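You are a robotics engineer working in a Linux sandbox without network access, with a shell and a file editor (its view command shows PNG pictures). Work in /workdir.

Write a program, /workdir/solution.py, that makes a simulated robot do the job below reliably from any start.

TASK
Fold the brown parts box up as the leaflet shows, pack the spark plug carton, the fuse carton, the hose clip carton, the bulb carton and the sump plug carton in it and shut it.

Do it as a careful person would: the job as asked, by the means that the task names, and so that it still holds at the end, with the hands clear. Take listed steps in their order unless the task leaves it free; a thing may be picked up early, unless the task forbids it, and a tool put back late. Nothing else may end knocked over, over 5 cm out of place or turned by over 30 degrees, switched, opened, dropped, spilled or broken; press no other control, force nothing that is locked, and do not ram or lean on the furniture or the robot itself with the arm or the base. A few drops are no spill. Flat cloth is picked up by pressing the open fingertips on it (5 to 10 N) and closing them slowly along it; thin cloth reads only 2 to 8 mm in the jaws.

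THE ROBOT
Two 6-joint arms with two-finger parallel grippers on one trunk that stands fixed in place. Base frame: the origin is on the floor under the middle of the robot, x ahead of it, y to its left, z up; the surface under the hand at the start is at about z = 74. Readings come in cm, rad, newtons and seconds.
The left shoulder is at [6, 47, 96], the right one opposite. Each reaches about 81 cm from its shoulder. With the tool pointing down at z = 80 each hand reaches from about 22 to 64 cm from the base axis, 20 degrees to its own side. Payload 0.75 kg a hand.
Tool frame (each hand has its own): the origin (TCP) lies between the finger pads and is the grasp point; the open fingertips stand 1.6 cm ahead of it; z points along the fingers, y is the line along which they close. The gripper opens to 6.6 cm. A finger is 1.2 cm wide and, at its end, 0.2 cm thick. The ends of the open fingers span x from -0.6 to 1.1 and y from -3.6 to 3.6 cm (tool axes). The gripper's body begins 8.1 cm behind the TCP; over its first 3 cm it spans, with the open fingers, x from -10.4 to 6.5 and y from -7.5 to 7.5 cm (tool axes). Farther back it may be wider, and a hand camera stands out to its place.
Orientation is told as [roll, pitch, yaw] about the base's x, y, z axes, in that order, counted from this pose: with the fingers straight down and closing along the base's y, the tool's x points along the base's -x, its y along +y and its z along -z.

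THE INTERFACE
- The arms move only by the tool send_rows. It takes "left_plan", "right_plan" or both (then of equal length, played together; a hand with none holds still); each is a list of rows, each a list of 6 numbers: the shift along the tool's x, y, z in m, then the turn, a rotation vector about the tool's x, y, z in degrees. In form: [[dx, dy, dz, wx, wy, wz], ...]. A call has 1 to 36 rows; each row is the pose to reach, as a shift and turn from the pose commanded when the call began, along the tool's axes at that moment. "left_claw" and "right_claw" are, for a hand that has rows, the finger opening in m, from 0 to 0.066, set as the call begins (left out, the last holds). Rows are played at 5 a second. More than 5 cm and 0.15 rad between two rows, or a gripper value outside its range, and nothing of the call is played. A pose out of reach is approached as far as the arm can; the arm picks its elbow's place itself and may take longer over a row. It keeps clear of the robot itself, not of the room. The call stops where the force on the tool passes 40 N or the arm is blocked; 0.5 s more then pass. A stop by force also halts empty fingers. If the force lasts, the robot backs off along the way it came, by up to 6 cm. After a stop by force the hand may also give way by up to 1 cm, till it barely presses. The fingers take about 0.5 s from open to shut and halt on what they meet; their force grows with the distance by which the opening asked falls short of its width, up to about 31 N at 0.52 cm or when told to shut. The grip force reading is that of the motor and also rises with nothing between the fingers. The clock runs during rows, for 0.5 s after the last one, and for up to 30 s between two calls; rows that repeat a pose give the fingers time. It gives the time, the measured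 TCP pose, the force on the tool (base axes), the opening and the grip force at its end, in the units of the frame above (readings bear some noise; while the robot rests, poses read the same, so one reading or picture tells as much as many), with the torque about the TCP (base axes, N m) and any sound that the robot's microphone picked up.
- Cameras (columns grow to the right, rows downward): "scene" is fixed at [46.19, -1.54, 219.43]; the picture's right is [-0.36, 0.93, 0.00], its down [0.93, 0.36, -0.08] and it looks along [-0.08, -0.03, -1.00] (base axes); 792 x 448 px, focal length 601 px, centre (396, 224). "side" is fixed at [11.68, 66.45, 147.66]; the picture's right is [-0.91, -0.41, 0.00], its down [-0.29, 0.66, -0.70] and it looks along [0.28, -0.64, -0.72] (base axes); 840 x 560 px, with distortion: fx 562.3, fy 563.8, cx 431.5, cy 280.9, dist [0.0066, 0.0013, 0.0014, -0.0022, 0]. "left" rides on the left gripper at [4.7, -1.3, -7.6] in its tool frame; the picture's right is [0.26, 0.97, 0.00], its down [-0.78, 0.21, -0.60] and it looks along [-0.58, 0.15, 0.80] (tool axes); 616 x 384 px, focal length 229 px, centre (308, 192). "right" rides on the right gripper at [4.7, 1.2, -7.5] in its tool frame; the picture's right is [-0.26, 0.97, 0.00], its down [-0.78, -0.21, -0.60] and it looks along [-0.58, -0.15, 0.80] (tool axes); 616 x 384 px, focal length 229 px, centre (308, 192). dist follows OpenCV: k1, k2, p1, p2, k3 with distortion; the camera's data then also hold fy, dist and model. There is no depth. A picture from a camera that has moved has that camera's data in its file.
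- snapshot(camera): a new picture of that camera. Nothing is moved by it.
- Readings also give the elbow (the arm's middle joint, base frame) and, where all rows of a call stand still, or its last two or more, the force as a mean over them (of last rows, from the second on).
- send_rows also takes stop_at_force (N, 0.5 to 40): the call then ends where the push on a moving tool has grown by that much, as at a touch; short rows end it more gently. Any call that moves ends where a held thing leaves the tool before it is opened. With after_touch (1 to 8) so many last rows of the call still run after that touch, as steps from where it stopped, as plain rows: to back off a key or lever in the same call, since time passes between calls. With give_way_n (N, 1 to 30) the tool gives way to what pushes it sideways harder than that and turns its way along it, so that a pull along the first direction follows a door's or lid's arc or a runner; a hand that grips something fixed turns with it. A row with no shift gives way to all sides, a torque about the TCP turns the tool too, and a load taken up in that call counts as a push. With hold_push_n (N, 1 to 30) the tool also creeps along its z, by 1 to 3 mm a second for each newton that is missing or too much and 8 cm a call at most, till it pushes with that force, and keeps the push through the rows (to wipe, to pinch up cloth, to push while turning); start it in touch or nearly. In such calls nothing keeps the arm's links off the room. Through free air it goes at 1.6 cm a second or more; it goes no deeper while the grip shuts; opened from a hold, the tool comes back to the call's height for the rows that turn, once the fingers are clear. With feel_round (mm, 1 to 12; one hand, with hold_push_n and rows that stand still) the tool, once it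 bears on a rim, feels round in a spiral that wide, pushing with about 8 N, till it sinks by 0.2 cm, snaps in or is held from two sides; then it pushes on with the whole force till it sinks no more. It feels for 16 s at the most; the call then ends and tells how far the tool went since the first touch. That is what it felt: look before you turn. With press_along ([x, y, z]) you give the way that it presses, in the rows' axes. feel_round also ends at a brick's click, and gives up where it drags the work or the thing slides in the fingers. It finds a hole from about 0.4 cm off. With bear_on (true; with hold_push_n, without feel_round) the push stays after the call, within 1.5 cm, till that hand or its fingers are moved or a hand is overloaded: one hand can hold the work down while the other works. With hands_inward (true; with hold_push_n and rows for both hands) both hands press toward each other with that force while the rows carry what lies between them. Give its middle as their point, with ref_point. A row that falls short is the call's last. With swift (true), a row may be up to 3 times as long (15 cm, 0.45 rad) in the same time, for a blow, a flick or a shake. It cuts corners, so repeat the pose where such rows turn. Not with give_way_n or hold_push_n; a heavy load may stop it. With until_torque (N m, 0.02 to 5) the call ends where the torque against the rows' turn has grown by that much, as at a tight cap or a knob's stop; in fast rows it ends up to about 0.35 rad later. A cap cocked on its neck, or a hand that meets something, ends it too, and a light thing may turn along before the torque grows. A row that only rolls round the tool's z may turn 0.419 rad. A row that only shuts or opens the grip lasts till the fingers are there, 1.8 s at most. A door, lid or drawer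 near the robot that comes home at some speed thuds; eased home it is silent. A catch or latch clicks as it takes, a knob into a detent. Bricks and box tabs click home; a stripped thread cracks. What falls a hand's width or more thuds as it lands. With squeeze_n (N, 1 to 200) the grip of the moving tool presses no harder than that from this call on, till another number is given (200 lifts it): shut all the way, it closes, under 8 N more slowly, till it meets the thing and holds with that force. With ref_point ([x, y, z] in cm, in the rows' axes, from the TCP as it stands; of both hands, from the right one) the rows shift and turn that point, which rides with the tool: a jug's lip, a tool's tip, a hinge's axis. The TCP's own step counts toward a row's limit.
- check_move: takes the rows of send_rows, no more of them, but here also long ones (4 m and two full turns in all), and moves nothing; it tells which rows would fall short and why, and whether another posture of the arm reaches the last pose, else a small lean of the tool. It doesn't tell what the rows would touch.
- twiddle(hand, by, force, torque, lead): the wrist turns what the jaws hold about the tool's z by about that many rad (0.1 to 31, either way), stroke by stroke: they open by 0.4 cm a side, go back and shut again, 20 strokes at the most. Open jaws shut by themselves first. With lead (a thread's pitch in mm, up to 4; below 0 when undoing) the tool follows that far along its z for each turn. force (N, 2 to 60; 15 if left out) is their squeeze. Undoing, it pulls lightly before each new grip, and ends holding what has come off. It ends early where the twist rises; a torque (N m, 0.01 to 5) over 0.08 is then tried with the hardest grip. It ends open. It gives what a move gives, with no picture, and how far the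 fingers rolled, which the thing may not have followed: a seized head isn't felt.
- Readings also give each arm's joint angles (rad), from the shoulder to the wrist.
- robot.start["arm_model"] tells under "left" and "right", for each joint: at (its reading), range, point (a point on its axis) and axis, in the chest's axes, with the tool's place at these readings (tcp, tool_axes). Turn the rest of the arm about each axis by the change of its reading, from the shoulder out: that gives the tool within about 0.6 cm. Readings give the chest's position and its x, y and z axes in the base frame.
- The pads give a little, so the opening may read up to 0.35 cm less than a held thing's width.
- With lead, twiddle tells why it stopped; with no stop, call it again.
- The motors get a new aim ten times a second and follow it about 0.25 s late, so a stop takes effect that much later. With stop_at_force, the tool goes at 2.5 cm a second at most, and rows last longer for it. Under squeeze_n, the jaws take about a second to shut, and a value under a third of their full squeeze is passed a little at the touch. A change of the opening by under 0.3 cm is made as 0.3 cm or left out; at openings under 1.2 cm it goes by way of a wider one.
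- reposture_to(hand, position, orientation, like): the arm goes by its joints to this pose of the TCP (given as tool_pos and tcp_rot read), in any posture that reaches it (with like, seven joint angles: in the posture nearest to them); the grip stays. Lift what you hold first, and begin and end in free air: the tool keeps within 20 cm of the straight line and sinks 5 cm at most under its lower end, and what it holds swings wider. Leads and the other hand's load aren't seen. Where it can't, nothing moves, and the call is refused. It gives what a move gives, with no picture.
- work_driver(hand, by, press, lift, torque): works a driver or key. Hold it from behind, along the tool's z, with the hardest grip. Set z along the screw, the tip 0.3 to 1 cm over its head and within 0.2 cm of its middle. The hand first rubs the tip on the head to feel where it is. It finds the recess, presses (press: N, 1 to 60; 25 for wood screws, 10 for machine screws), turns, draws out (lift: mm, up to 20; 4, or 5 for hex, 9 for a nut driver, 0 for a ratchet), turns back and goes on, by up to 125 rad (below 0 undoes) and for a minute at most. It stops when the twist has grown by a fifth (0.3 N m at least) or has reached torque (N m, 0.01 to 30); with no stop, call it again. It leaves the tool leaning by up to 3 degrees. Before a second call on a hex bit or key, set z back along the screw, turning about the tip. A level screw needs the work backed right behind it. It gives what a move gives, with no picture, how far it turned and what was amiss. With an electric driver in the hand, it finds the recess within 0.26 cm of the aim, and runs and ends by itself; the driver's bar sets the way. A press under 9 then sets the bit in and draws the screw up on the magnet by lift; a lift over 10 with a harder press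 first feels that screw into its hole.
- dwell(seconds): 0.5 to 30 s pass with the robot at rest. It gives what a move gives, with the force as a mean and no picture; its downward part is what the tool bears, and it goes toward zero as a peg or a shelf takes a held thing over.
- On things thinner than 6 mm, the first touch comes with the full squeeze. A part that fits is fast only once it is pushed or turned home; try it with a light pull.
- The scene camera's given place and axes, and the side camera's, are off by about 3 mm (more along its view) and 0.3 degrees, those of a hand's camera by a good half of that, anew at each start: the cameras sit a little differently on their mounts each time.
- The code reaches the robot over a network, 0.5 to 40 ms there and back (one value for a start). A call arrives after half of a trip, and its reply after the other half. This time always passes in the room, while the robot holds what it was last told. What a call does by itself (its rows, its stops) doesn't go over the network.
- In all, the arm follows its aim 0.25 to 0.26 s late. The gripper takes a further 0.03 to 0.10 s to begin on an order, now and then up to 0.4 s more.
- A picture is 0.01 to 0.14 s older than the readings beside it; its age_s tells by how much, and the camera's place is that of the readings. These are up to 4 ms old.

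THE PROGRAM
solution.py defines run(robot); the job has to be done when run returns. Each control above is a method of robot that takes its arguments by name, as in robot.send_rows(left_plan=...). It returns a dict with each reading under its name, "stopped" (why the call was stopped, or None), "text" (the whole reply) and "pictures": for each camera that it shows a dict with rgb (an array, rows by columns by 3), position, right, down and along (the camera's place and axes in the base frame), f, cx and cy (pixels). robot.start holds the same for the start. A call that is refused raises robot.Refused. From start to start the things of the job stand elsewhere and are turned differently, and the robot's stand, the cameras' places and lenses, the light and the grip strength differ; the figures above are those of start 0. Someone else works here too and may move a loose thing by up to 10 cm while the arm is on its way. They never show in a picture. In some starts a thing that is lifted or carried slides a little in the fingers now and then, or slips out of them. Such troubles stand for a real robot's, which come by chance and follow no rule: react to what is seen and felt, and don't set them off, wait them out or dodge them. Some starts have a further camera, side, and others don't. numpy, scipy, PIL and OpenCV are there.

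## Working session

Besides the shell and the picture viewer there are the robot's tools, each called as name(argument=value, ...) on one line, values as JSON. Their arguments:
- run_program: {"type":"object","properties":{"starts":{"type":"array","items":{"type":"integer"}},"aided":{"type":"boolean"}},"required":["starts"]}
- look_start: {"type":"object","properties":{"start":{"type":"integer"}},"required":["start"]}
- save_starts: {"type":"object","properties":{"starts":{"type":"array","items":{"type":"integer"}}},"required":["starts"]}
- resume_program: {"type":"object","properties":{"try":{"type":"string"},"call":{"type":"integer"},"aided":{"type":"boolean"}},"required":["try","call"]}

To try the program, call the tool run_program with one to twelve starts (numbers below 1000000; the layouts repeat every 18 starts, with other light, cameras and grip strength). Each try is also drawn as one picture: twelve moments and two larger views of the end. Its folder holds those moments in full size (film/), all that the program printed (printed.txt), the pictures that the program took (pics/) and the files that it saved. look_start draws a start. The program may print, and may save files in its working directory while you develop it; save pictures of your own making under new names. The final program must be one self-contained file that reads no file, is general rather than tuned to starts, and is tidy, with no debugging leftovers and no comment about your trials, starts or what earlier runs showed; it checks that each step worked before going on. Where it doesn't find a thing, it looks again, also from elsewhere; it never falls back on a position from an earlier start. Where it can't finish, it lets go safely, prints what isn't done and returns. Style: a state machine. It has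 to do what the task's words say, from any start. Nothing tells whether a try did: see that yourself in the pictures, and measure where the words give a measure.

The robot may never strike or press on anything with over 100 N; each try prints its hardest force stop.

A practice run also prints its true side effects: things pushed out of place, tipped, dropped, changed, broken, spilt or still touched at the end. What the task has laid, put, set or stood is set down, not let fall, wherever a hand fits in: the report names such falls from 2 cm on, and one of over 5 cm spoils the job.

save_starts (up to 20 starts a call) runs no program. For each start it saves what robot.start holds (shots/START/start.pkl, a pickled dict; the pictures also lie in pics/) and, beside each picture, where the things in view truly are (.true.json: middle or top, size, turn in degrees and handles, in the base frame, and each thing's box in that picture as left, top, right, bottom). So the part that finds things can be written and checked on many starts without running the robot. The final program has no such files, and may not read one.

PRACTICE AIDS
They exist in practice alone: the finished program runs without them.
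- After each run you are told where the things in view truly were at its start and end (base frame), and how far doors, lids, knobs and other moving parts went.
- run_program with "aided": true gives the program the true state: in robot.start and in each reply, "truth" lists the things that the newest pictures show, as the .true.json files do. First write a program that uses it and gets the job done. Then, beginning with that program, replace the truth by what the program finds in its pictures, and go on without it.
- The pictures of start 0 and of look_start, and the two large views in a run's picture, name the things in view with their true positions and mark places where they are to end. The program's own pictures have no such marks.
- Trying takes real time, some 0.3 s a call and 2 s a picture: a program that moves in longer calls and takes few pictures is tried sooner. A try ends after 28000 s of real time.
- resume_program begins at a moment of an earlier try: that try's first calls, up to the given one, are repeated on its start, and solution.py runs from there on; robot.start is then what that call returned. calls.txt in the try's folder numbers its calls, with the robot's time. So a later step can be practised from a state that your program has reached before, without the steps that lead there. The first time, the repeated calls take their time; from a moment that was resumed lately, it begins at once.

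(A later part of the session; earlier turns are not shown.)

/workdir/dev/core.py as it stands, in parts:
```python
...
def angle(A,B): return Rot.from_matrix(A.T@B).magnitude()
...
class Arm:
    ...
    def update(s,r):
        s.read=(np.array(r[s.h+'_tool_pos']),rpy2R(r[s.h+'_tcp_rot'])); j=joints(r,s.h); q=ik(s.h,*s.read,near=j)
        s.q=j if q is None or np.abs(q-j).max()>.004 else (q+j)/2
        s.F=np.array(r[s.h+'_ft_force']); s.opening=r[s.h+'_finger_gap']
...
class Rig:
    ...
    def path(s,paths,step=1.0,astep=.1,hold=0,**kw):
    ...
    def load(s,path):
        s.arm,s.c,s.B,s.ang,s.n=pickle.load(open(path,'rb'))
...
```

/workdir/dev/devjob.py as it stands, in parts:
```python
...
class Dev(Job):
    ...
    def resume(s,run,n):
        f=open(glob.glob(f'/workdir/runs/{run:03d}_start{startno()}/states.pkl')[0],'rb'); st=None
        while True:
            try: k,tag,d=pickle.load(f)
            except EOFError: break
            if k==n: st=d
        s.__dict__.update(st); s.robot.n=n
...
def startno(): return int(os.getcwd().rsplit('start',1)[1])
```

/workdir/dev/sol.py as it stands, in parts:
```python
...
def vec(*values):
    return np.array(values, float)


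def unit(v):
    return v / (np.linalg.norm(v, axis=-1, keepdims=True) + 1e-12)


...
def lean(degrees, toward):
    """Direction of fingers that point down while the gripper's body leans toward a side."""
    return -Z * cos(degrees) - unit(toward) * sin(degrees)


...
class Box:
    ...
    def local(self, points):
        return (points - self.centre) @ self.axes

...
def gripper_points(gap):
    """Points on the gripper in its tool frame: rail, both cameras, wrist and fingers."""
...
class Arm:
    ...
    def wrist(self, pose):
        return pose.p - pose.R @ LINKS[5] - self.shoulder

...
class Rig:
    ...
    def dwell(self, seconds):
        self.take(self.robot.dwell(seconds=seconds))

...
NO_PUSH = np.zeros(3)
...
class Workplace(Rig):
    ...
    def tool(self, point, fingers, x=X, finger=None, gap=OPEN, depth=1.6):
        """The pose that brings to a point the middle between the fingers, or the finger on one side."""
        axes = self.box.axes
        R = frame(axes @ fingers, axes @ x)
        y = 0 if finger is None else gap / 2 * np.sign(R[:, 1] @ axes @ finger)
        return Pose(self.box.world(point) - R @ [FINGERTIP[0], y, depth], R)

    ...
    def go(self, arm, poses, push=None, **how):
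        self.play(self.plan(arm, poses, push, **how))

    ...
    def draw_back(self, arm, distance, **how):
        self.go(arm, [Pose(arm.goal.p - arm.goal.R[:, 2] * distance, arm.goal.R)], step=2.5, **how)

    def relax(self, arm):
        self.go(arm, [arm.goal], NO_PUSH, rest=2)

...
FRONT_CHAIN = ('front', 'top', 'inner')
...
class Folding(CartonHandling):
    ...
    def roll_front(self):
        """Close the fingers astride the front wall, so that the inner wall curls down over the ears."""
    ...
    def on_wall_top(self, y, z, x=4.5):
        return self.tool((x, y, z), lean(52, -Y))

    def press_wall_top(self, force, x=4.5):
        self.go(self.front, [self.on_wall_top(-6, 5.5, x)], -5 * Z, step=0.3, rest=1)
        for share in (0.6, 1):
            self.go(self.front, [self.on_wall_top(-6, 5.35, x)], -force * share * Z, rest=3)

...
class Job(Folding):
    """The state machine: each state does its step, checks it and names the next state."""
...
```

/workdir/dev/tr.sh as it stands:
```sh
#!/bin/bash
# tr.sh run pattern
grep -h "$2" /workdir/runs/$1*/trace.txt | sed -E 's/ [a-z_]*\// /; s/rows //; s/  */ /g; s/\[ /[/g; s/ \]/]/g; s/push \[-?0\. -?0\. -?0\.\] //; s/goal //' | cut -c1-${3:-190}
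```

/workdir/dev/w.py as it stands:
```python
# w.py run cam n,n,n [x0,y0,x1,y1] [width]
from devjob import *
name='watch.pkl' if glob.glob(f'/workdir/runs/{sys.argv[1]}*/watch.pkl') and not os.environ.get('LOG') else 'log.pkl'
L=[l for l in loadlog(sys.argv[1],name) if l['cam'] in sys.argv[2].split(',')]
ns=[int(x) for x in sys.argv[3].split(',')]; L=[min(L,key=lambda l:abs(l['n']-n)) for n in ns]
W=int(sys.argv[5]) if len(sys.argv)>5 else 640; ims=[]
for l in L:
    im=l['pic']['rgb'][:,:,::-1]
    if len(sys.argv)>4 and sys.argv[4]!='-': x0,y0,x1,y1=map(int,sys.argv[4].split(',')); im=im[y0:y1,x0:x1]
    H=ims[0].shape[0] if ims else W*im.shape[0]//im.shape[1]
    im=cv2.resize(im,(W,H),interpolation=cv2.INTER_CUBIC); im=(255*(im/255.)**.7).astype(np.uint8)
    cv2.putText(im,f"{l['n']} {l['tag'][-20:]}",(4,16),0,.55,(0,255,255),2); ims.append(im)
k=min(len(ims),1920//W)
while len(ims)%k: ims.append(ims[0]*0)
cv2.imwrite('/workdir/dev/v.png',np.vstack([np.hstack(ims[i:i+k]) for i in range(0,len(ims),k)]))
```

View /workdir/start0/pics/000_side.png

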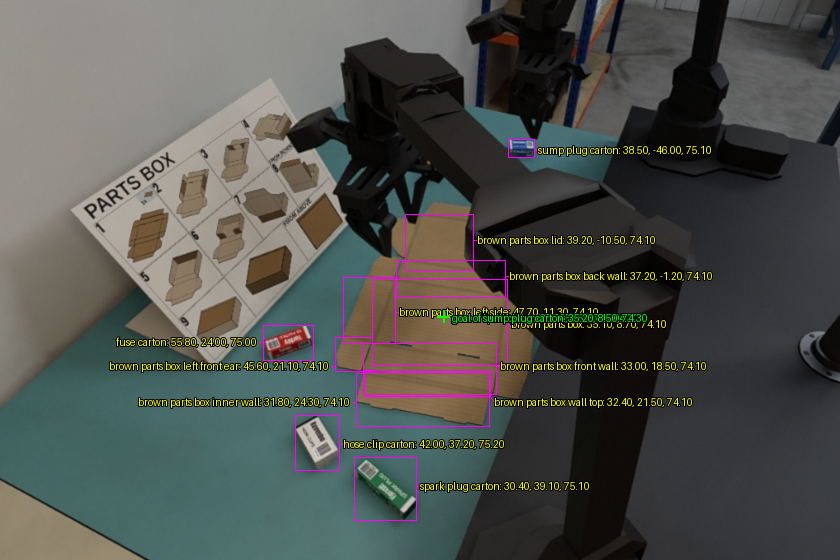

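```bash
cd /workdir/dev; cat ../runs/055_start9/out.txt; ./tr.sh 055 'roll_front\|latch_front' 210; cat ../runs/056_start7/out.txt;  ./tr.sh 056 'roll_front\|latch_front' 210
```

```text
roll_front @263 t=0
latch_front @290 t=477
   !! call 330 heard: click, click
end @338 t=509 real 160 cpu 3
266 463 roll_front l 18 [5.35 -17.46 5.71] off [0.11 -0.03 -0.08] F [1.1 -0.5 1.5] gap 5.38 || [-0.26 -0.01] 1 40 1 47 89 89 89 89
269 467 roll_front l 17 [5.35 -7.75 5.97] off [0.26 -0.01 -0.22] F [2.3 -3.7 2.3] push [-0. 1.5 -2.] gap 5.39 || [-0.26 -0.01] 1 90 5 60 89 89 90 90
272 468 roll_front l 4 [5.35 -7.3 5.76] off [0.21 -0.1 -0.17] F [1.8 -2.7 2.1] push [0. 0. -3.] gap 5.01 || [-0.26 -0.01] 1 90 8 74 89 89 90 90
275 470 roll_front l 4 [5.35 -7.14 5.49] off [-0.01 0.03 0.2] F [1.2 -1.8 2.6] push [0. 0. -3.] gap 4.45 || [-0.26 -0.01] 1 90 9 84 89 89 90 90
278 471 roll_front l 4 [5.35 -7.07 5.2] off [-0.01 0.13 0.33] F [1.7 -1.2 4.3] push [0. 0. -3.] gap 3.68 || [-0.26 -0.01] 1 90 11 98 89 89 90 90
281 472 roll_front l 4 [5.35 -7.11 4.9] off [-0.09 0.17 0.43] F [1. -1.1 5.2] gap 2.82 || [-0.26 -0.01] 1 90 10 117 89 89 90 90
284 474 roll_front l 4 [5.35 -7.16 4.66] off [-0.15 0.24 0.45] F [2. -1.4 6.] gap 1.92 || [-0.26 -0.01] 1 90 10 138 89 89 90 90
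287 475 roll_front l 4 [5.35 -7.18 4.53] off [-0.14 0.4 0.61] F [2. -0.9 6.2] gap 1.63 || [-0.26 -0.01] 1 90 17 137 89 90 90 90
290 477 roll_front l 4 [5.35 -7.15 4.41] off [-0.1 0.46 0.62] F [0.4 0.2 6.2] gap 1.39 || [-0.26 -0.01] 1 90 29 132 90 90 90 90
293 479 latch_front l 6 [5.77 -7.05 3.38] off [-0.04 0.49 1.] F [1.4 1.1 6.5] gap 1.78 || [-0.26 -0.01] 1 90 27 133 90 90 90 90
296 480 latch_front l 5 [5.77 -7.05 3.38] off [-0.07 0.36 1.09] F [1.4 -2.2 7.1] gap 1.28 || [-0.26 -0.01] 1 91 39 129 90 90 90 90
299 482 latch_front r 3 [-0.22 3.34 1.79] off [-0.35 0.01 0.06] F [-0.8 -0.6 0.3] gap 0.0 || [-0.26 0.09] 1 91 45 127 90 90 90 90
302 484 latch_front r 9 [-3.55 -3.97 2.23] off [-0.08 0.13 -0.08] F [2.9 3.4 2.1] gap 0.0 || [-0.25 0.39] -0 91 57 122 90 90 90 90
305 486 latch_front r 7 [-3.55 -5.37 1.88] off [0.57 -0.47 0.2] F [4.21 8.7 2.8] push [-0. -4. 0.] gap 0.0 || [-0.66 -0.11] 3 90 58 121 90 91 90 90
308 487 latch_front r 3 [-3.55 -5.37 1.63] off [0.68 -0.65 -0.] F [-2.5 2.8 15.2] push [-0. -5. -14.] gap 0.0 || [-0.76 -0.21] 3 90 58 121 90 91 90 90
311 488 latch_front l 3 [5.77 -7.05 3.38] off [-0.28 0.13 0.95] F [0.4 -0.6 1.1] gap 2.21 || [-0.76 -0.21] 3 91 58 121 90 91 90 90
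314 490 latch_front l 3 [8.39 -7.05 9.87] off [-0.07 -0.07 0.] F [-1.4 1.8 -1.] gap 2.21 || [-0.76 -0.21] 3 91 58 121 90 91 90 90
317 493 latch_front l 12 [4.25 -7.26 7.99] off [0.13 -0.01 -0.13] F [1.7 -1.2 1.2] gap 0.0 || [-0.76 -0.21] 3 91 58 121 90 90 90 90
320 494 latch_front l 6 [4.25 -7.26 6.49] off [0.31 -0.01 0.2] F [5.29 -7.9 12.7] push [0. 0. -5.] gap 0.0 || [-0.76 -0.21] 3 91 59 120 90 91 90 90
323 496 latch_front l 4 [4.25 -7.26 6.34] off [0.28 0.11 0.29] F [4.8 -4.7 21.3] push [0. 0. -14.4] gap 0.0 || [-0.76 -0.21] 3 90 67 113 90 91 90 90
326 497 latch_front l 4 [4.25 -7.26 6.34] off [0.32 0.06 0.23] F [3.7 -2.9 29.] push [0. 0. -24.] gap 0.0 || [-0.76 -0.21] 3 90 70 110 90 91 90 90
332 507 latch_front r 3 [-3.55 -5.37 1.63] off [0.63 -0.5 0.1] F [2.9 2.7 1.1] gap 0.0 || [-0.76 -0.21] 3 90 82 99 90 91 90 90
335 508 latch_front r 3 [-3.55 -1.51 6.22] off [-0.19 -0.05 0.2] F [-2.9 -3.8 -0.8] gap 0.0 || [-0.76 -0.21] 3 90 82 99 90 91 90 90
338 509 latch_front r 2 [-3.55 -1.51 11.22] off [-0.2 0.06 0.23] F [-0.2 -0.9 -1.3] gap 0.0 || [-0.76 -0.21] 3 90 82 99 90 91 90 90
roll_front @234 t=0
   !! call 250 stopped: stopped in row 4 (right hand): the held thing left the tool; the commanded pose is now the measured one | clock: 443.0 left_tool_pos: [40.46, -1.26, 75.09] left_tcp_rot: [-0.481, 0.0, 0.016] left_ft_force: [-0.4, 2.4, 3.6] left_moment: [0.0, 0.07, -0.02] l
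   !! call 256 stopped: stopped in row 4 (right hand): the held thing left the tool; the commanded pose is now the measured one | clock: 446.4 left_tool_pos: [40.5, -1.28, 75.09] left_tcp_rot: [-0.48, -0.002, 0.017] left_ft_force: [-0.6, 1.7, 4.8] left_moment: [0.0, 0.03, 0.0] le
latch_front @267 t=450
Traceback (most recent call last):
  File "/workdir/dev/devjob.py", line 90, in run
    try: body(g)
         ~~~~^^^
  File "solution.py", line 7, in run
    g.roll_front(); g.latch_front()
                    ~~~~~~~~~~~~~^^
  File "/workdir/dev/devjob.py", line 82, in f
    try: return getattr(Job,name)(s,*a,**k)
                ~~~~~~~~~~~~~~~~~^^^^^^^^^^
  File "/workdir/dev/sol.py", line 1513, in latch_front
    raise Trouble('the inner wall is not between the fingers')
sol.Trouble: the inner wall is not between the fingers

end @273 t=454 real 63 cpu 2
237 433 roll_front r 18 [5.35 -17.46 5.71] off [-0.04 0.01 -0.06] F [2. -0.15 1.2] gap 5.4 || [0.29 0.38] 1 35 45 5 89 90 89 89
240 437 roll_front r 17 [5.35 -7.75 5.97] off [0.28 0.09 -0.22] F [1.37 -2.87 2.5] push [0. 1.5 -2.] gap 5.4 || [0.29 0.38] 1 87 57 6 89 90 89 89
243 439 roll_front r 4 [5.35 -7.3 5.76] off [0.19 -0.02 -0.04] F [1.52 -0.96 1.1] push [0. 0. -3.] gap 4.94 || [0.29 0.38] 1 88 68 8 89 90 90 90
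246 440 roll_front r 4 [5.35 -7.14 5.49] off [0. -0.14 0.06] F [1.27 -2.87 1.8] push [0. 0. -3.] gap 4.4 || [0.29 0.38] 1 90 78 10 89 90 90 90
249 442 roll_front r 4 [5.35 -7.07 5.2] off [0.09 0.04 0.26] F [1.85 -1.86 4.8] push [0. 0. -3.] gap 3.76 || [0.29 0.38] 1 90 89 11 89 90 90 90
252 443 roll_front r 4 [5.35 -7.11 4.9] off [-0.01 0.24 0.41] F [-1.39 -0.23 3.] gap 2.9 || [0.29 0.38] 1 90 95 23 90 90 90 90
255 444 roll_front l 2 [-0.12 3.3 1.79] off [-0.32 0.08 -0.] F [1.5 0.04 26.6] push [0. 0. -27.] gap 0.0 || [0.29 0.38] 1 90 97 27 90 90 90 90
255 444 roll_front r 2 [5.35 -7.11 4.9] off [-0.03 0.09 0.33] F [1.84 -1.56 6.3] gap 2.84 || [0.29 0.38] 1 90 97 27 90 90 90 90
258 446 roll_front r 4 [5.35 -7.16 4.66] off [-0.04 0.2 0.48] F [0. -0.1 3.1] gap 2.08 || [0.29 0.38] 1 89 96 50 90 90 90 90
261 447 roll_front l 2 [-0.12 3.3 1.79] off [-0.28 0.03 -0.02] F [0.78 -3.38 22.3] push [0. 0. -27.] gap 0.0 || [0.29 0.38] 1 88 96 49 90 90 90 90
261 447 roll_front r 2 [5.35 -7.16 4.66] off [-0.08 0.22 0.47] F [3.28 -3.32 8.6] gap 2.12 || [0.29 0.38] 1 88 96 49 90 90 90 90
264 449 roll_front r 4 [5.35 -7.18 4.53] off [-0.1 0.27 0.46] F [2.53 -1.34 5.5] gap 1.6 || [0.29 0.38] 1 89 97 63 90 90 90 90
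267 450 roll_front r 4 [5.35 -7.15 4.41] off [-0.15 0.42 0.65] F [3.15 -2.12 9.5] gap 1.58 || [0.29 0.38] 1 89 97 63 90 90 90 90
270 453 latch_front r 6 [5.77 -7.05 3.38] off [-0.21 0.49 1.13] F [2.73 -1.03 8.7] gap 1.86 || [0.29 0.38] 1 89 97 63 90 90 90 90
273 454 latch_front r 5 [5.77 -7.05 3.38] off [-0.21 0.49 1.13] F [1.84 -1.56 8.] gap 1.84 || [0.29 0.38] 1 89 96 64 90 90 90 90
```

```bash
cd /workdir; cat > solution.py <<'E'
import sys; sys.path.insert(0,'/workdir/dev')
from devjob import *
def latch(self):
    front, rear = self.front, self.rear
    def foot(y, z): return self.tool((-3.3, y, z), lean(40, Y))
    def clamp(y, z, inward=0): return self.tool((5.4, y, z), -unit(Z + X*math.tan(math.radians(22)) + Y*math.tan(math.radians(inward))))
    self.go(front, [self.tool((5.4, -7.05, 3.0), -Z), clamp(-7.05, 2.8)], NO_PUSH, rest=1)
    self.box.angle.update(zip(FRONT_CHAIN, (90, 80, 100)))
    self.relax(rear)
    self.go(rear, [self.tool((0, 2.5, 1.5), lean(30, Y)), foot(0, 1.5), foot(-3.5, 1.0)], step=1.5, rest=1, learn=True)
    self.go(rear, [foot(-5.6, 0.65)], -2 * Y, step=0.3, rest=2)
    self.go(rear, [foot(-5.6, 0.4)], vec(0, -3, -16), step=0.3, rest=2)
    self.go(front, [clamp(-6.6, 2.8)], claw=3.8, rest=1)
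    self.go(front, [clamp(-6.4, 1.0, 6)], step=0.5, rest=1)
    self.go(front, [clamp(-6.9, 1.0, 6)], claw=0, rest=4)
    self.go(front, [clamp(-6.9, 1.0, 6)], rest=6)
    if front.gap > 1.4:
        for _ in range(2):
            self.go(front, [clamp(-6.9, 1.0, 6)], claw=front.gap+0.5, rest=2)
            self.go(front, [clamp(-6.9, 1.0, 6)], claw=0, rest=4)
    self.go(rear, [foot(-5.6, 0.65)], -2*Y, rest=2)
    self.go(rear, [foot(-6.4, 0.65)], -3 * Y, step=0.3, rest=2)
    self.go(rear, [foot(-6.4, 0.4)], vec(0, -4, -14), step=0.3, rest=2)
    self.go(front, [clamp(-7.05, 1.0)], claw=2.2, rest=2)
    self.draw_back(front, 8)
    self.go(front, [self.on_wall_top(-7.5, 8), self.on_wall_top(-6, 7)], claw=0, step=2, rest=1, learn=True)
    self.press_wall_top(24)
    for f in (27, 30, 32):
        if self.clicks >= 2 or np.linalg.norm(front.force) > 35: break
        self.go(front, [front.goal], -f * Z, rest=4)
    self.dwell(3)
    self.relax(rear)
    self.go(rear, [foot(-6.0, 0.7)], step=0.1, rest=2)
    self.go(rear, [foot(-5.0, 1.0)], step=0.2, rest=2)
@practice
def run(g):
    g.resume(54,{9:263,7:234}[startno()]); g.clicks=0
    g.roll_front()
    g.robot.watch=['front','top','inner','near side','far side','near front ear','far front ear']; g.robot.cams=['scene',g.rear.name]
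    g.stack.append('latch'); latch(g)
E
```

```text
(no output)
```

resume_program(try="054_start7", call=234, aided=true)

```text
start 7: the program ran to its end; ended at 467 s after 43 calls; force stops 0; side effects: kit box front is still touched; kit box inner is still touched; picture: runs/057_start7/film.png
truly, at the start (base frame, cm): brown parts box middle [44.1, -9.6, 74.1], turned 27.0 degrees; spark plug carton middle [49.1, 45.0, 75.1], turned 159.0 degrees; brown parts box inside top [44.0, -9.5, 74.3], turned 27.0 degrees; fuse carton middle [33.7, 30.1, 75.0], turned -106.0 degrees; hose clip carton middle [59.2, 26.5, 75.2], turned -25.0 degrees; bulb carton middle [26.6, -30.2, 75.1], turned -145.0 degrees; sump plug carton middle [45.2, -35.9, 75.1], turned 61.0 degrees; brown parts box left front ear middle [37.2, -24.4, 74.1], turned to -0.0 degrees (shut 90.0, open 0.0); brown parts box left side middle [32.7, -15.5, 74.1], turned to 0.0 degrees (shut 90.0, open 0.0); brown parts box front wall middle [48.6, -18.6, 74.1], turned to -0.0 degrees (shut 90.0, open 0.0); brown parts box wall top middle [50.0, -21.3, 74.1], turned to -0.0 degrees (shut 90.0, open 0.0); brown parts box inner wall middle [51.3, -23.9, 74.1], turned to -0.0 degrees (shut 90.0, open 0.0); brown parts box left back ear middle [28.1, -6.5, 74.1], turned to 0.0 degrees (shut 90.0, open 0.0); brown parts box lid flap middle [31.0, 16.0, 74.1], turned to 0.0 degrees (shut 90.0, open 0.0); brown parts box left lid wing middle [24.6, 2.8, 74.1], turned to 0.0 degrees (shut 90.0, open 0.0); brown parts box lid middle [35.2, 7.9, 74.1], turned to 0.0 degrees (shut 90.0, open 0.0)
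truly, at the end (base frame, cm): brown parts box middle [41.6, -4.8, 74.2], turned 0.0 degrees; spark plug carton middle [49.1, 45.0, 75.1], turned 159.0 degrees; brown parts box inside top [41.6, -4.6, 74.3], turned 0.0 degrees; fuse carton middle [27.6, 44.3, 75.0], turned -101.0 degrees; hose clip carton middle [59.2, 26.5, 75.2], turned -25.0 degrees; bulb carton middle [26.6, -30.2, 75.1], turned -145.0 degrees; sump plug carton middle [47.8, -35.5, 75.1], turned 63.0 degrees; brown parts box left front ear middle [34.3, -11.8, 76.8], turned to 89.9 degrees (shut 90.0, open 0.0); brown parts box inner wall middle [41.5, -11.5, 77.1], turned to 108.9 degrees (shut 90.0, open 0.0); brown parts box front wall middle [41.5, -12.2, 76.9], turned to 90.4 degrees (shut 90.0, open 0.0); brown parts box wall top middle [41.5, -11.8, 79.6], turned to 71.2 degrees (shut 90.0, open 0.0); brown parts box left side middle [31.4, -4.7, 76.8], turned to 90.1 degrees (shut 90.0, open 0.0); brown parts box right side middle [51.7, -4.8, 76.8], turned to 90.1 degrees (shut 90.0, open 0.0); brown parts box back wall middle [41.6, 5.3, 74.1], turned to 0.1 degrees (shut 90.0, open 0.0); brown parts box left back ear middle [30.0, 4.9, 76.8], turned to -30.7 degrees (shut 90.0, open 0.0); brown parts box right back ear middle [52.9, 4.9, 76.8], turned to -23.1 degrees (shut 90.0, open 0.0)
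truly, parts that move: brown parts box left front ear turns from 90 (shut) to 0 (open) degrees: -0 at the start, -0 to 91.8 on the way, 89.9 at the end; brown parts box left side turns from 90 (shut) to 0 (open) degrees: 0 at the start, 0 to 90.1 on the way, 90.1 at the end; brown parts box front wall turns from 90 (shut) to 0 (open) degrees: -0 at the start, -0 to 90.5 on the way, 90.4 at the end; brown parts box wall top turns from 90 (shut) to 0 (open) degrees: -0 at the start, -0 to 98.3 on the way, 71.2 at the end; brown parts box inner wall turns from 90 (shut) to 0 (open) degrees: -0 at the start, -0 to 109.7 on the way, 108.9 at the end; brown parts box left back ear turns from 90 (shut) to 0 (open) degrees: 0 at the start, -30.7 to 0 on the way, -30.7 at the end; brown parts box lid flap turns from 90 (shut) to 0 (open) degrees: 0 at the start, 0 to 0 on the way, 0 at the end; brown parts box left lid wing turns from 90 (shut) to 0 (open) degrees: 0 at the start, 0 to 0 on the way, 0 at the end
```

resume_program(try="054_start9", call=263, aided=true)

```text
start 9: the program ran to its end; ended at 522 s after 86 calls; force stops 0; side effects: kit box roll is still touched; picture: runs/058_start9/film.png
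truly, at the start (base frame, cm): brown parts box middle [43.3, 3.7, 74.1], turned 171.0 degrees; spark plug carton middle [26.3, 44.3, 75.1], turned 0.0 degrees; brown parts box inside top [43.3, 3.6, 74.3], turned 171.0 degrees; fuse carton middle [36.9, 43.5, 75.0], turned 117.0 degrees; hose clip carton middle [42.2, 33.8, 75.2], turned 141.0 degrees; bulb carton middle [50.1, -31.8, 75.1], turned 116.0 degrees; sump plug carton middle [65.7, -33.5, 75.1], turned 178.0 degrees; brown parts box right back ear middle [29.2, -4.3, 74.1], turned to 0.0 degrees (shut 90.0, open 0.0); brown parts box right front ear middle [32.1, 15.5, 74.1], turned to -0.0 degrees (shut 90.0, open 0.0); brown parts box right lid wing middle [28.8, -14.3, 74.1], turned to 0.0 degrees (shut 90.0, open 0.0); brown parts box right side middle [30.6, 5.6, 74.1], turned to 0.0 degrees (shut 90.0, open 0.0); brown parts box inner wall middle [45.7, 19.6, 74.1], turned to -0.0 degrees (shut 90.0, open 0.0); brown parts box wall top middle [45.3, 16.6, 74.1], turned to -0.0 degrees (shut 90.0, open 0.0); brown parts box back wall middle [41.8, -6.2, 74.1], turned to -0.0 degrees (shut 90.0, open 0.0); brown parts box front wall middle [44.8, 13.7, 74.1], turned to -0.0 degrees (shut 90.0, open 0.0); brown parts box lid middle [40.4, -15.7, 74.1], turned to -0.0 degrees (shut 90.0, open 0.0)
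truly, at the end (base frame, cm): brown parts box middle [40.8, 4.5, 74.2], turned -179.0 degrees; spark plug carton middle [26.3, 44.3, 75.1], turned 0.0 degrees; brown parts box inside top [40.8, 4.3, 74.3], turned -179.0 degrees; fuse carton middle [36.9, 43.5, 75.0], turned 117.0 degrees; hose clip carton middle [48.4, 32.0, 75.2], turned 139.0 degrees; bulb carton middle [50.7, -36.0, 75.1], turned 117.0 degrees; sump plug carton middle [65.7, -33.5, 75.1], turned 178.0 degrees; brown parts box right front ear middle [33.4, 11.4, 76.8], turned to 89.6 degrees (shut 90.0, open 0.0); brown parts box wall top middle [40.6, 11.6, 79.4], turned to 94.9 degrees (shut 90.0, open 0.0); brown parts box inner wall middle [40.6, 11.3, 76.8], turned to 85.5 degrees (shut 90.0, open 0.0); brown parts box front wall middle [40.6, 11.9, 76.8], turned to 89.6 degrees (shut 90.0, open 0.0); brown parts box left side middle [50.9, 4.7, 76.8], turned to 90.7 degrees (shut 90.0, open 0.0); brown parts box right side middle [30.6, 4.3, 76.8], turned to 90.5 degrees (shut 90.0, open 0.0); brown parts box back wall middle [41.0, -5.6, 74.2], turned to -0.4 degrees (shut 90.0, open 0.0); brown parts box left back ear middle [52.9, -4.6, 76.9], turned to -37.0 degrees (shut 90.0, open 0.0); brown parts box right back ear middle [29.4, -5.4, 76.9], turned to -29.8 degrees (shut 90.0, open 0.0)
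truly, parts that move: brown parts box right back ear turns from 90 (shut) to 0 (open) degrees: 0 at the start, -29.8 to 0 on the way, -29.8 at the end; brown parts box right front ear turns from 90 (shut) to 0 (open) degrees: -0 at the start, -0 to 90.1 on the way, 89.6 at the end; brown parts box right lid wing turns from 90 (shut) to 0 (open) degrees: 0 at the start, 0 to 0 on the way, 0 at the end; brown parts box right side turns from 90 (shut) to 0 (open) degrees: 0 at the start, 0 to 90.5 on the way, 90.5 at the end; brown parts box inner wall turns from 90 (shut) to 0 (open) degrees: -0 at the start, -0 to 138.6 on the way, 85.5 at the end; brown parts box wall top turns from 90 (shut) to 0 (open) degrees: -0 at the start, -0 to 94.9 on the way, 94.9 at the end; brown parts box back wall turns from 90 (shut) to 0 (open) degrees: -0 at the start, -0.5 to 0.5 on the way, -0.4 at the end; brown parts box front wall turns from 90 (shut) to 0 (open) degrees: -0 at the start, -0 to 90.6 on the way, 89.6 at the end
```

```bash
cd /workdir/dev; for r in 057 058; do cat ../runs/${r}_*/out.txt | cut -c1-200; ./tr.sh $r 'latch' 210; done
```

```text
roll_front @234 t=0
   !! call 239 stopped: stopped in row 4 (right hand): the held thing left the tool; the commanded pose is now the measured one | clock: 441.5 left_tool_pos: [40.46, -1.26, 75.09] left_tcp_rot: [-0.48
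Traceback (most recent call last):
  File "/workdir/dev/devjob.py", line 90, in run
    try: body(g)
         ~~~~^^^
  File "solution.py", line 40, in run
    g.stack.append('latch'); latch(g)
                             ~~~~~^^^
  File "solution.py", line 23, in latch
    self.go(rear, [foot(-6.4, 0.4)], vec(0, -4, -14), step=0.3, rest=2)
    ~~~~~~~^^^^^^^^^^^^^^^^^^^^^^^^^^^^^^^^^^^^^^^^^^^^^^^^^^^^^^^^^^^^
  File "/workdir/dev/sol.py", line 869, in go
    self.play(self.plan(arm, poses, push, **how))
              ~~~~~~~~~^^^^^^^^^^^^^^^^^^^^^^^^^
  File "/workdir/dev/sol.py", line 866, in plan
    return arm.line(poses, push=None if push is None else self.box.axes @ push, **how)
           ~~~~~~~~^^^^^^^^^^^^^^^^^^^^^^^^^^^^^^^^^^^^^^^^^^^^^^^^^^^^^^^^^^^^^^^^^^^
  File "/workdir/dev/sol.py", line 668, in line
    rows.append(self.solve(Pose(a.p + (b.p - a.p) * share, a.R @ rot(whole * share))))
                ~~~~~~~~~~^^^^^^^^^^^^^^^^^^^^^^^^^^^^^^^^^^^^^^^^^^^^^^^^^^^^^^^^^^^
  File "/workdir/dev/sol.py", line 636, in solve
    raise Trouble(f'the {self.name} arm cannot reach {np.round(pose.p).tolist()}')
sol.Trouble: the left arm cannot reach [45.0, -10.0, 76.0]

end @277 t=466 real 90 cpu 1
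247 450 latch r 6 [5.77 -7.05 4.38] off [0.08 0.48 1.] F [4.36 -2.49 7.6] gap 1.56 || [0.29 0.38] 1 90 98 60 90 90 90 90
250 451 latch l 3 [-0.12 3.3 1.79] off [-0.5 -0.05 0.08] F [1.57 1.24 1.5] gap 0.0 || [0.19 0.58] 1 90 97 60 90 90 90 90
253 454 latch l 8 [-3.55 -2.47 2.23] off [-0.03 0.07 -0.12] F [3.33 3.08 1.2] gap 0.0 || [0.09 0.58] 1 90 97 60 90 90 90 90
256 456 latch l 10 [-3.55 -4.57 1.88] off [-0.91 0.49 0.31] F [3.82 11.5 4.1] push [0. -2. 0.] gap 0.0 || [-0.2 0.17] -1 90 97 61 90 90 90 90
259 457 latch l 3 [-3.55 -4.57 1.63] off [-1. 0.63 -0.04] F [0.97 9.63 19.6] push [-0. -3. -16.] gap 0.0 || [-0.3 0.17] -1 90 97 62 90 90 90 90
262 458 latch r 2 [5.77 -6.6 4.38] off [-0.14 0.02 0.05] F [1.54 -1.76 1.2] gap 3.84 || [-0.3 0.07] -1 89 96 64 90 90 90 90
265 460 latch r 5 [5.76 -6.24 2.57] off [-0.22 -0.03 0.22] F [0.18 -3.2 3.5] gap 3.82 || [-0.3 0.07] -1 89 96 64 90 90 90 90
268 462 latch r 5 [5.76 -6.74 2.57] off [-0.24 0.11 0.33] F [-0.4 -0.21 3.] gap 1.66 || [-0.3 0.07] -1 90 71 101 90 90 90 90
271 464 latch r 7 [5.76 -6.74 2.57] off [-0.25 -0.26 0.35] F [0.84 -1.68 1.8] gap 0.9 || [-0.3 0.07] -1 90 70 110 90 90 90 90
274 465 latch l 3 [-3.55 -4.57 1.88] off [1.3 -1.01 0.31] F [-1.65 -2.04 -1.2] push [0. -2. 0.] gap 0.0 || [-0.3 0.27] -1 90 70 110 90 90 90 90
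277 466 latch l 5 [-3.55 -5.37 1.88] off [0.75 -0.57 0.12] F [4.39 8.91 1.7] push [-0. -3. 0.] gap 0.0 || [-0.6 -0.04] -1 90 71 109 90 90 90 90
roll_front @263 t=0
   !! call 270 stopped: stopped in row 3 (left hand): the held thing left the tool; the commanded pose is now the measured one | clock: 473.6 left_tool_pos: [35.09, 10.96, 79.03] left_tcp_rot: [-0.316
end @349 t=522 real 185 cpu 2
277 480 latch l 6 [5.77 -7.05 4.38] off [0.03 0.34 0.72] F [1.4 1.6 1.1] gap 1.3 || [-0.26 -0.01] 1 90 35 130 90 90 90 90
280 481 latch r 3 [-0.22 3.34 1.79] off [-0.42 -0.04 0.02] F [2.2 2.4 2.6] gap 0.0 || [-0.26 -0.01] 1 90 35 130 90 90 90 90
283 483 latch r 8 [-3.55 -2.47 2.23] off [-0.15 0.12 -0.19] F [2.2 2.8 0.8] gap 0.0 || [-0.26 -0.01] 1 90 36 130 90 90 90 90
286 486 latch r 10 [-3.55 -4.57 1.88] off [0.55 -0.42 0.07] F [4.81 6.8 1.4] push [-0. -2. 0.] gap 0.0 || [-0.46 -0.11] 1 90 39 129 90 90 90 90
289 487 latch r 3 [-3.55 -4.57 1.63] off [0.73 -0.58 -0.01] F [0. 2.4 16.4] push [0. -3. -16.] gap 0.0 || [-0.46 -0.11] 1 90 39 128 90 90 90 90
292 488 latch l 2 [5.77 -6.6 4.38] off [-0.02 -0.33 -0.19] F [2.1 -2.2 0.6] gap 3.79 || [-0.46 -0.11] 1 91 39 128 90 90 90 90
295 489 latch l 5 [5.76 -6.24 2.57] off [-0.26 -0.29 -0.03] F [0.5 -2.5 1.9] gap 3.78 || [-0.46 -0.11] 1 91 39 128 90 90 90 90
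298 491 latch l 5 [5.76 -6.74 2.57] off [-0.33 -0.16 0.05] F [-1.8 1. -0.6] gap 0.91 || [-0.36 -0.11] 1 90 58 122 90 91 90 90
301 493 latch l 7 [5.76 -6.74 2.57] off [-0.29 -0.23 0.01] F [-1.7 0.7 1.1] gap 0.9 || [-0.36 -0.21] 1 90 59 121 90 91 90 90
304 494 latch r 3 [-3.55 -4.57 1.88] off [0.93 -0.61 0.01] F [-1.3 -0.7 -1.7] push [-0. -2. 0.] gap 0.0 || [-0.46 -0.11] 1 90 59 121 90 91 90 90
307 496 latch r 5 [-3.55 -5.37 1.88] off [0.68 -0.5 -0.09] F [2.61 7.1 0.4] push [0. -3. 0.] gap 0.0 || [-0.46 -0.21] 1 90 59 120 90 91 90 90
310 497 latch r 3 [-3.55 -5.37 1.63] off [0.75 -0.69 0.02] F [1.11 6.2 15.9] push [-0. -4. -14.] gap 0.0 || [-0.36 -0.21] 1 90 59 120 90 91 90 90
313 498 latch l 4 [5.77 -7.05 2.58] off [0. 0.04 -0.06] F [-2.5 2. -1.5] gap 2.18 || [-0.36 -0.31] 1 90 59 120 90 91 90 90
316 500 latch l 4 [8.76 -7.05 9.99] off [-0.12 -0.05 -0.06] F [-0.6 1.2 -0.2] gap 2.18 || [-0.36 -0.31] 1 90 59 120 90 91 90 90
319 503 latch l 12 [4.25 -7.26 7.99] off [0.27 -0.04 -0.31] F [1.5 -1.7 1.2] gap 0.0 || [-0.36 -0.31] 1 90 59 120 90 91 90 90
322 505 latch l 6 [4.25 -7.26 6.49] off [0.33 0.01 0.1] F [5.29 -8.1 12.6] push [0. 0. -5.] gap 0.0 || [-0.36 -0.31] 1 90 60 120 90 91 90 90
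325 506 latch l 4 [4.25 -7.26 6.34] off [0.29 0.11 0.26] F [4.89 -6. 21.2] push [0. 0. -14.4] gap 0.0 || [-0.36 -0.31] 1 90 64 115 90 91 90 90
328 508 latch l 4 [4.25 -7.26 6.34] off [0.3 0.12 0.26] F [4. -2. 28.4] push [0. 0. -24.] gap 0.0 || [-0.36 -0.31] 1 90 66 114 90 91 90 90
331 509 latch l 5 [4.25 -7.26 6.34] off [0.28 0.11 0.18] F [3.4 -1.9 31.9] push [0. 0. -27.] gap 0.0 || [-0.36 -0.31] 1 90 68 112 90 91 90 90
334 511 latch l 5 [4.25 -7.26 6.34] off [0.28 0.1 0.12] F [1.8 -1.4 33.8] push [0. 0. -30.] gap 0.0 || [-0.46 -0.31] 1 90 73 108 90 91 90 90
337 512 latch l 5 [4.25 -7.26 6.34] off [0.27 0.09 0.11] F [2. -2.1 37.6] push [0. 0. -32.] gap 0.0 || [-0.46 -0.31] 1 90 75 105 90 91 90 90
343 517 latch r 3 [-3.55 -5.37 1.63] off [0.74 -0.63 -0.04] F [2.5 2.1 2.2] gap 0.0 || [-0.46 -0.31] 1 90 80 100 90 91 90 90
346 519 latch r 7 [-3.55 -4.97 1.93] off [0.01 -0.1 -0.04] F [-2.2 -4.1 -2.3] gap 0.0 || [-0.46 -0.31] 1 90 95 86 90 91 90 90
349 522 latch r 8 [-3.55 -3.97 2.23] off [-0.03 -0.02 -0.06] F [-3.2 -5. -2.1] gap 0.0 || [-0.46 -0.31] 1 90 95 86 90 91 90 90
```

```bash
cd /workdir/runs; ls 058_start9; tail -14 058_start9/calls.txt | cut -c1-300; grep -il click 058_start9/*; grep -h "heard" 0[345]*/out.txt 0[345]*/printed.txt 2>/dev/null | cut -c1-120 | head -30; cd ../dev; python w.py 058 right 310,337,343,346,349,349 - 640
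```

```text
calls.txt
film
film.png
out.txt
pics
printed.txt
solution.py
states.pkl
trace.txt
watch.pkl
336 512.4 s snapshot
337 512.5 s snapshot
338 516.0 s dwell
339 516.0 s snapshot
340 516.1 s snapshot
341 517.3 s send_rows
342 517.4 s snapshot
343 517.4 s snapshot
344 519.4 s send_rows
345 519.4 s snapshot
346 519.4 s snapshot
347 521.6 s send_rows
348 521.6 s snapshot
349 521.6 s snapshot
058_start9/solution.py
058_start9/states.pkl
058_start9/watch.pkl
   !! ['heard: click, click']
   !! call 230 heard: click, click
   !! call 277 heard: click, click
   !! call 257 heard: thud
   !! call 330 heard: click, clickgrep: 058_start9/film: Is a directory
grep: 058_start9/pics: Is a directory
```

View /workdir/dev/v.png

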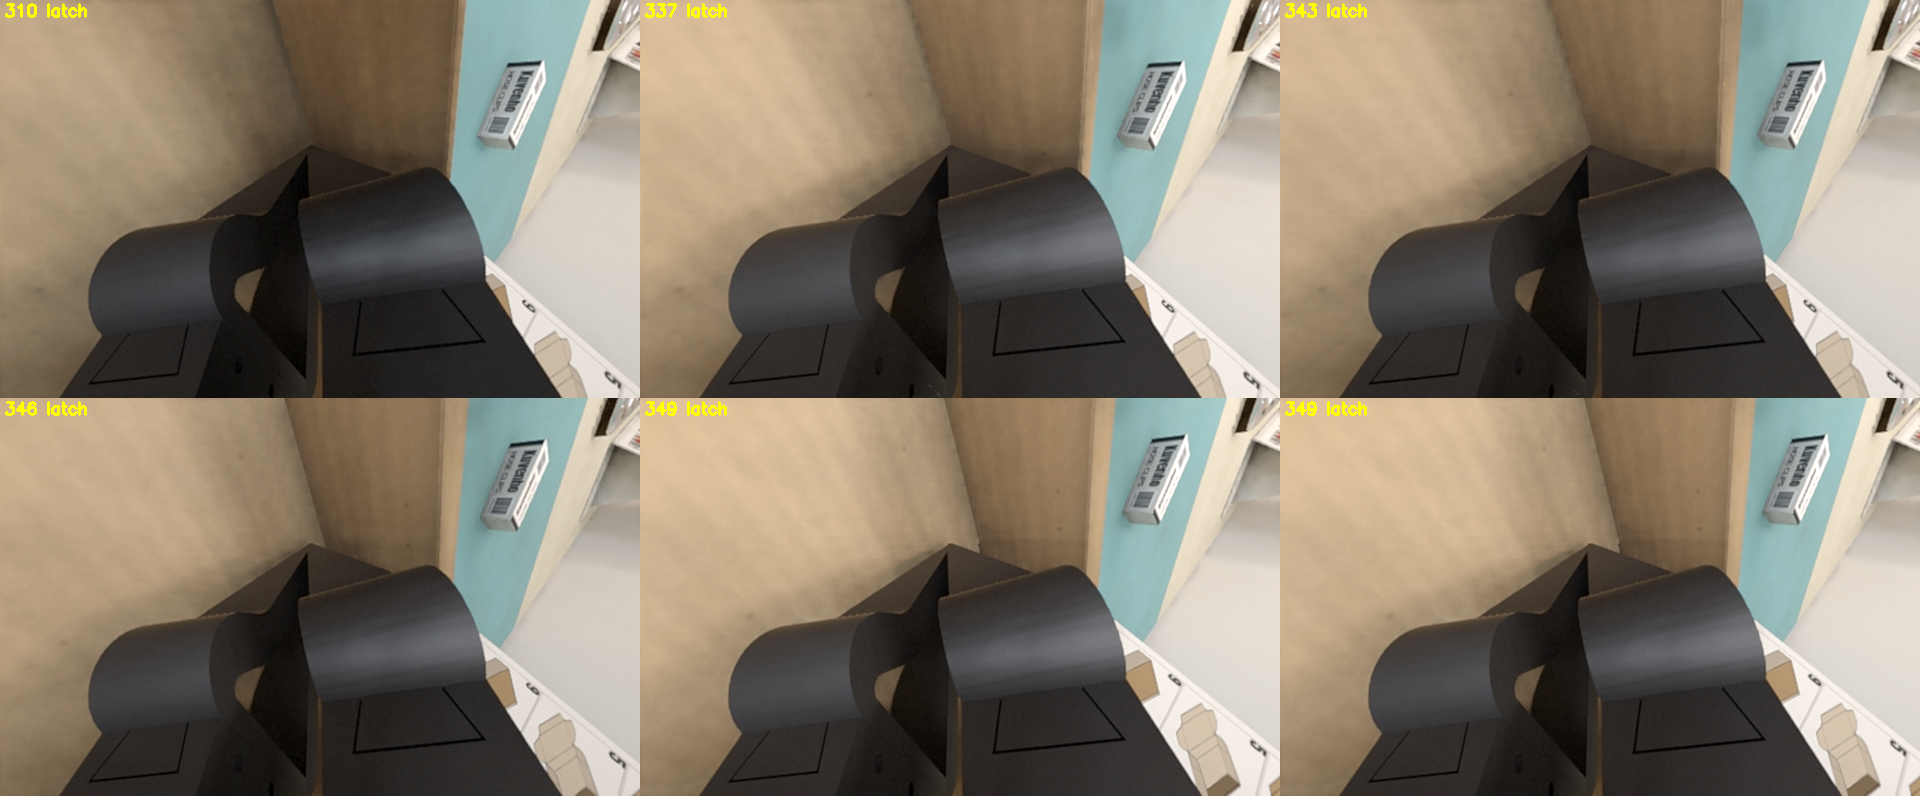

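```bash
cd /workdir/dev; cat > t3.py <<'E'
from devjob import *
st=[]
f=open('/workdir/runs/057_start7/states.pkl','rb')
while True:
    try: st.append(pickle.load(f))
    except EOFError: break
g=Job.__new__(Job); g.__dict__.update(st[-1][2])
print(g.box.centre,g.box.yaw)
g.box.centre=vec(41.9,-6,74)
def pts(P,gap): return P.p+gripper_points(gap)@P.R.T
for x in (-3.3,-2.5):
  for t,tx in ((40,0),(40,.2),(42,.35),(44,.5)):
    for fl in (22,28):
        r=g.tool((x,-6.6,1.3),lean(t,Y+tx*X),X,-Y,1.2); fr=g.tool((5.4,-6.9,1.0),lean(fl,X+0.27*Y))
        top=g.on_wall_top(-6,5.35)
        a=pts(r,1.2)
        print(x,t,tx,fl,'wrist %.1f'%np.linalg.norm(g.rear.wrist(r)),'clear %.1f %.1f'%(cKDTree(a).query(pts(fr,1))[0].min(),cKDTree(a).query(pts(top,0))[0].min()),'low %.1f'%(a[gripper_points(1.2)[:,2]<-3,2].min()-74), 'xr',g.box.local(a[a[:,2]<80])[:,0].min().round(1),g.box.local(a[a[:,2]<80])[:,0].max().round(1), 'fx', g.box.local(pts(fr,3.6)[pts(fr,3.6)[:,2]<79.7])[:,0].max().round(1))
E
python t3.py
```

```text
[41.   -4.77 74.  ] 0.02424978420050356
-3.3 40 0 22 wrist 60.0 clear 0.4 4.5 low 2.6 xr -6.0 3.2 fx 10.3
-3.3 40 0 28 wrist 60.0 clear 1.8 4.5 low 2.6 xr -6.0 3.2 fx 15.2
-3.3 40 0.2 22 wrist 58.5 clear 0.2 3.6 low 2.4 xr -5.1 4.3 fx 10.3
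-3.3 40 0.2 28 wrist 58.5 clear 1.2 3.6 low 2.4 xr -5.1 4.3 fx 15.2
-3.3 42 0.35 22 wrist 57.3 clear 0.2 2.9 low 2.1 xr -4.5 5.3 fx 10.3
-3.3 42 0.35 28 wrist 57.3 clear 0.9 2.9 low 2.1 xr -4.5 5.3 fx 15.2
-3.3 44 0.5 22 wrist 56.4 clear 0.1 2.3 low 1.8 xr -3.9 6.1 fx 10.3
-3.3 44 0.5 28 wrist 56.4 clear 0.2 2.3 low 1.8 xr -3.9 6.1 fx 15.2
-2.5 40 0 22 wrist 59.5 clear 0.5 3.8 low 2.6 xr -5.2 4.0 fx 10.3
-2.5 40 0 28 wrist 59.5 clear 1.1 3.8 low 2.6 xr -5.2 4.0 fx 15.2
-2.5 40 0.2 22 wrist 58.1 clear 0.2 3.0 low 2.4 xr -4.3 5.1 fx 10.3
-2.5 40 0.2 28 wrist 58.1 clear 0.8 3.0 low 2.4 xr -4.3 5.1 fx 15.2
-2.5 42 0.35 22 wrist 56.9 clear 0.3 2.5 low 2.1 xr -3.7 6.1 fx 10.3
-2.5 42 0.35 28 wrist 56.9 clear 0.3 2.5 low 2.1 xr -3.7 6.1 fx 15.2
-2.5 44 0.5 22 wrist 56.0 clear 0.3 1.9 low 1.8 xr -3.1 6.9 fx 10.3
-2.5 44 0.5 28 wrist 56.0 clear 0.4 1.9 low 1.8 xr -3.1 6.9 fx 15.2
```

```bash
cd /workdir/dev; sed -i 's/for x in (-3.3,-2.5)/for x in (-3.3,-4.5,-5.5)/; s/((40,0),(40,.2),(42,.35),(44,.5))/((45,0),(45,.2),(47,.2),(47,.35))/; s/for fl in (22,28)/for fl in (22,)/' t3.py; cat >> t3.py <<'E'
r=g.tool((-3.3,-6.6,1.3),lean(45,Y),X,-Y,1.2); fr=g.tool((5.4,-6.9,1.0),lean(22,X+0.27*Y))
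a=pts(r,1.2); d,i=cKDTree(a).query(pts(fr,1)); k=d.argmin(); print(gripper_points(1)[k],gripper_points(1.2)[i[k]],g.box.local(a[i[k]]))
for fy in (0,.15):
    fr=g.tool((5.4,-6.9,1.0),lean(22,X+fy*Y)); print(fy,cKDTree(a).query(pts(fr,1))[0].min())
E
python t3.py
```

```text
[41.   -4.77 74.  ] 0.02424978420050356
-3.3 45 0 22 wrist 59.1 clear 0.4 4.7 low 1.8 xr -6.0 3.2 fx 10.3
-3.3 45 0.2 22 wrist 57.4 clear 0.5 3.9 low 1.7 xr -5.1 4.6 fx 10.3
-3.3 47 0.2 22 wrist 57.0 clear 0.5 4.0 low 1.3 xr -5.0 4.6 fx 10.3
-3.3 47 0.35 22 wrist 56.2 clear 0.3 3.3 low 1.2 xr -4.3 5.9 fx 10.3
-4.5 45 0 22 wrist 59.9 clear 1.4 5.4 low 1.8 xr -7.2 2.0 fx 10.3
-4.5 45 0.2 22 wrist 58.2 clear 0.7 4.2 low 1.7 xr -6.3 3.4 fx 10.3
-4.5 47 0.2 22 wrist 57.8 clear 0.8 4.3 low 1.3 xr -6.2 3.4 fx 10.3
-4.5 47 0.35 22 wrist 56.9 clear 0.7 3.5 low 1.2 xr -5.5 4.7 fx 10.3
-5.5 45 0 22 wrist 60.6 clear 2.3 5.7 low 1.8 xr -8.2 1.0 fx 10.3
-5.5 45 0.2 22 wrist 58.8 clear 1.0 4.4 low 1.7 xr -7.3 2.4 fx 10.3
-5.5 47 0.2 22 wrist 58.4 clear 0.9 4.5 low 1.3 xr -7.2 2.4 fx 10.3
-5.5 47 0.35 22 wrist 57.5 clear 0.9 3.5 low 1.2 xr -6.5 3.7 fx 10.3
[-11.2   2.2  -9. ] [  2.   -7.5 -10. ] [-1.55 -3.28 14.38]
0 1.6310779560105158
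0.15 0.8376911236293875
```

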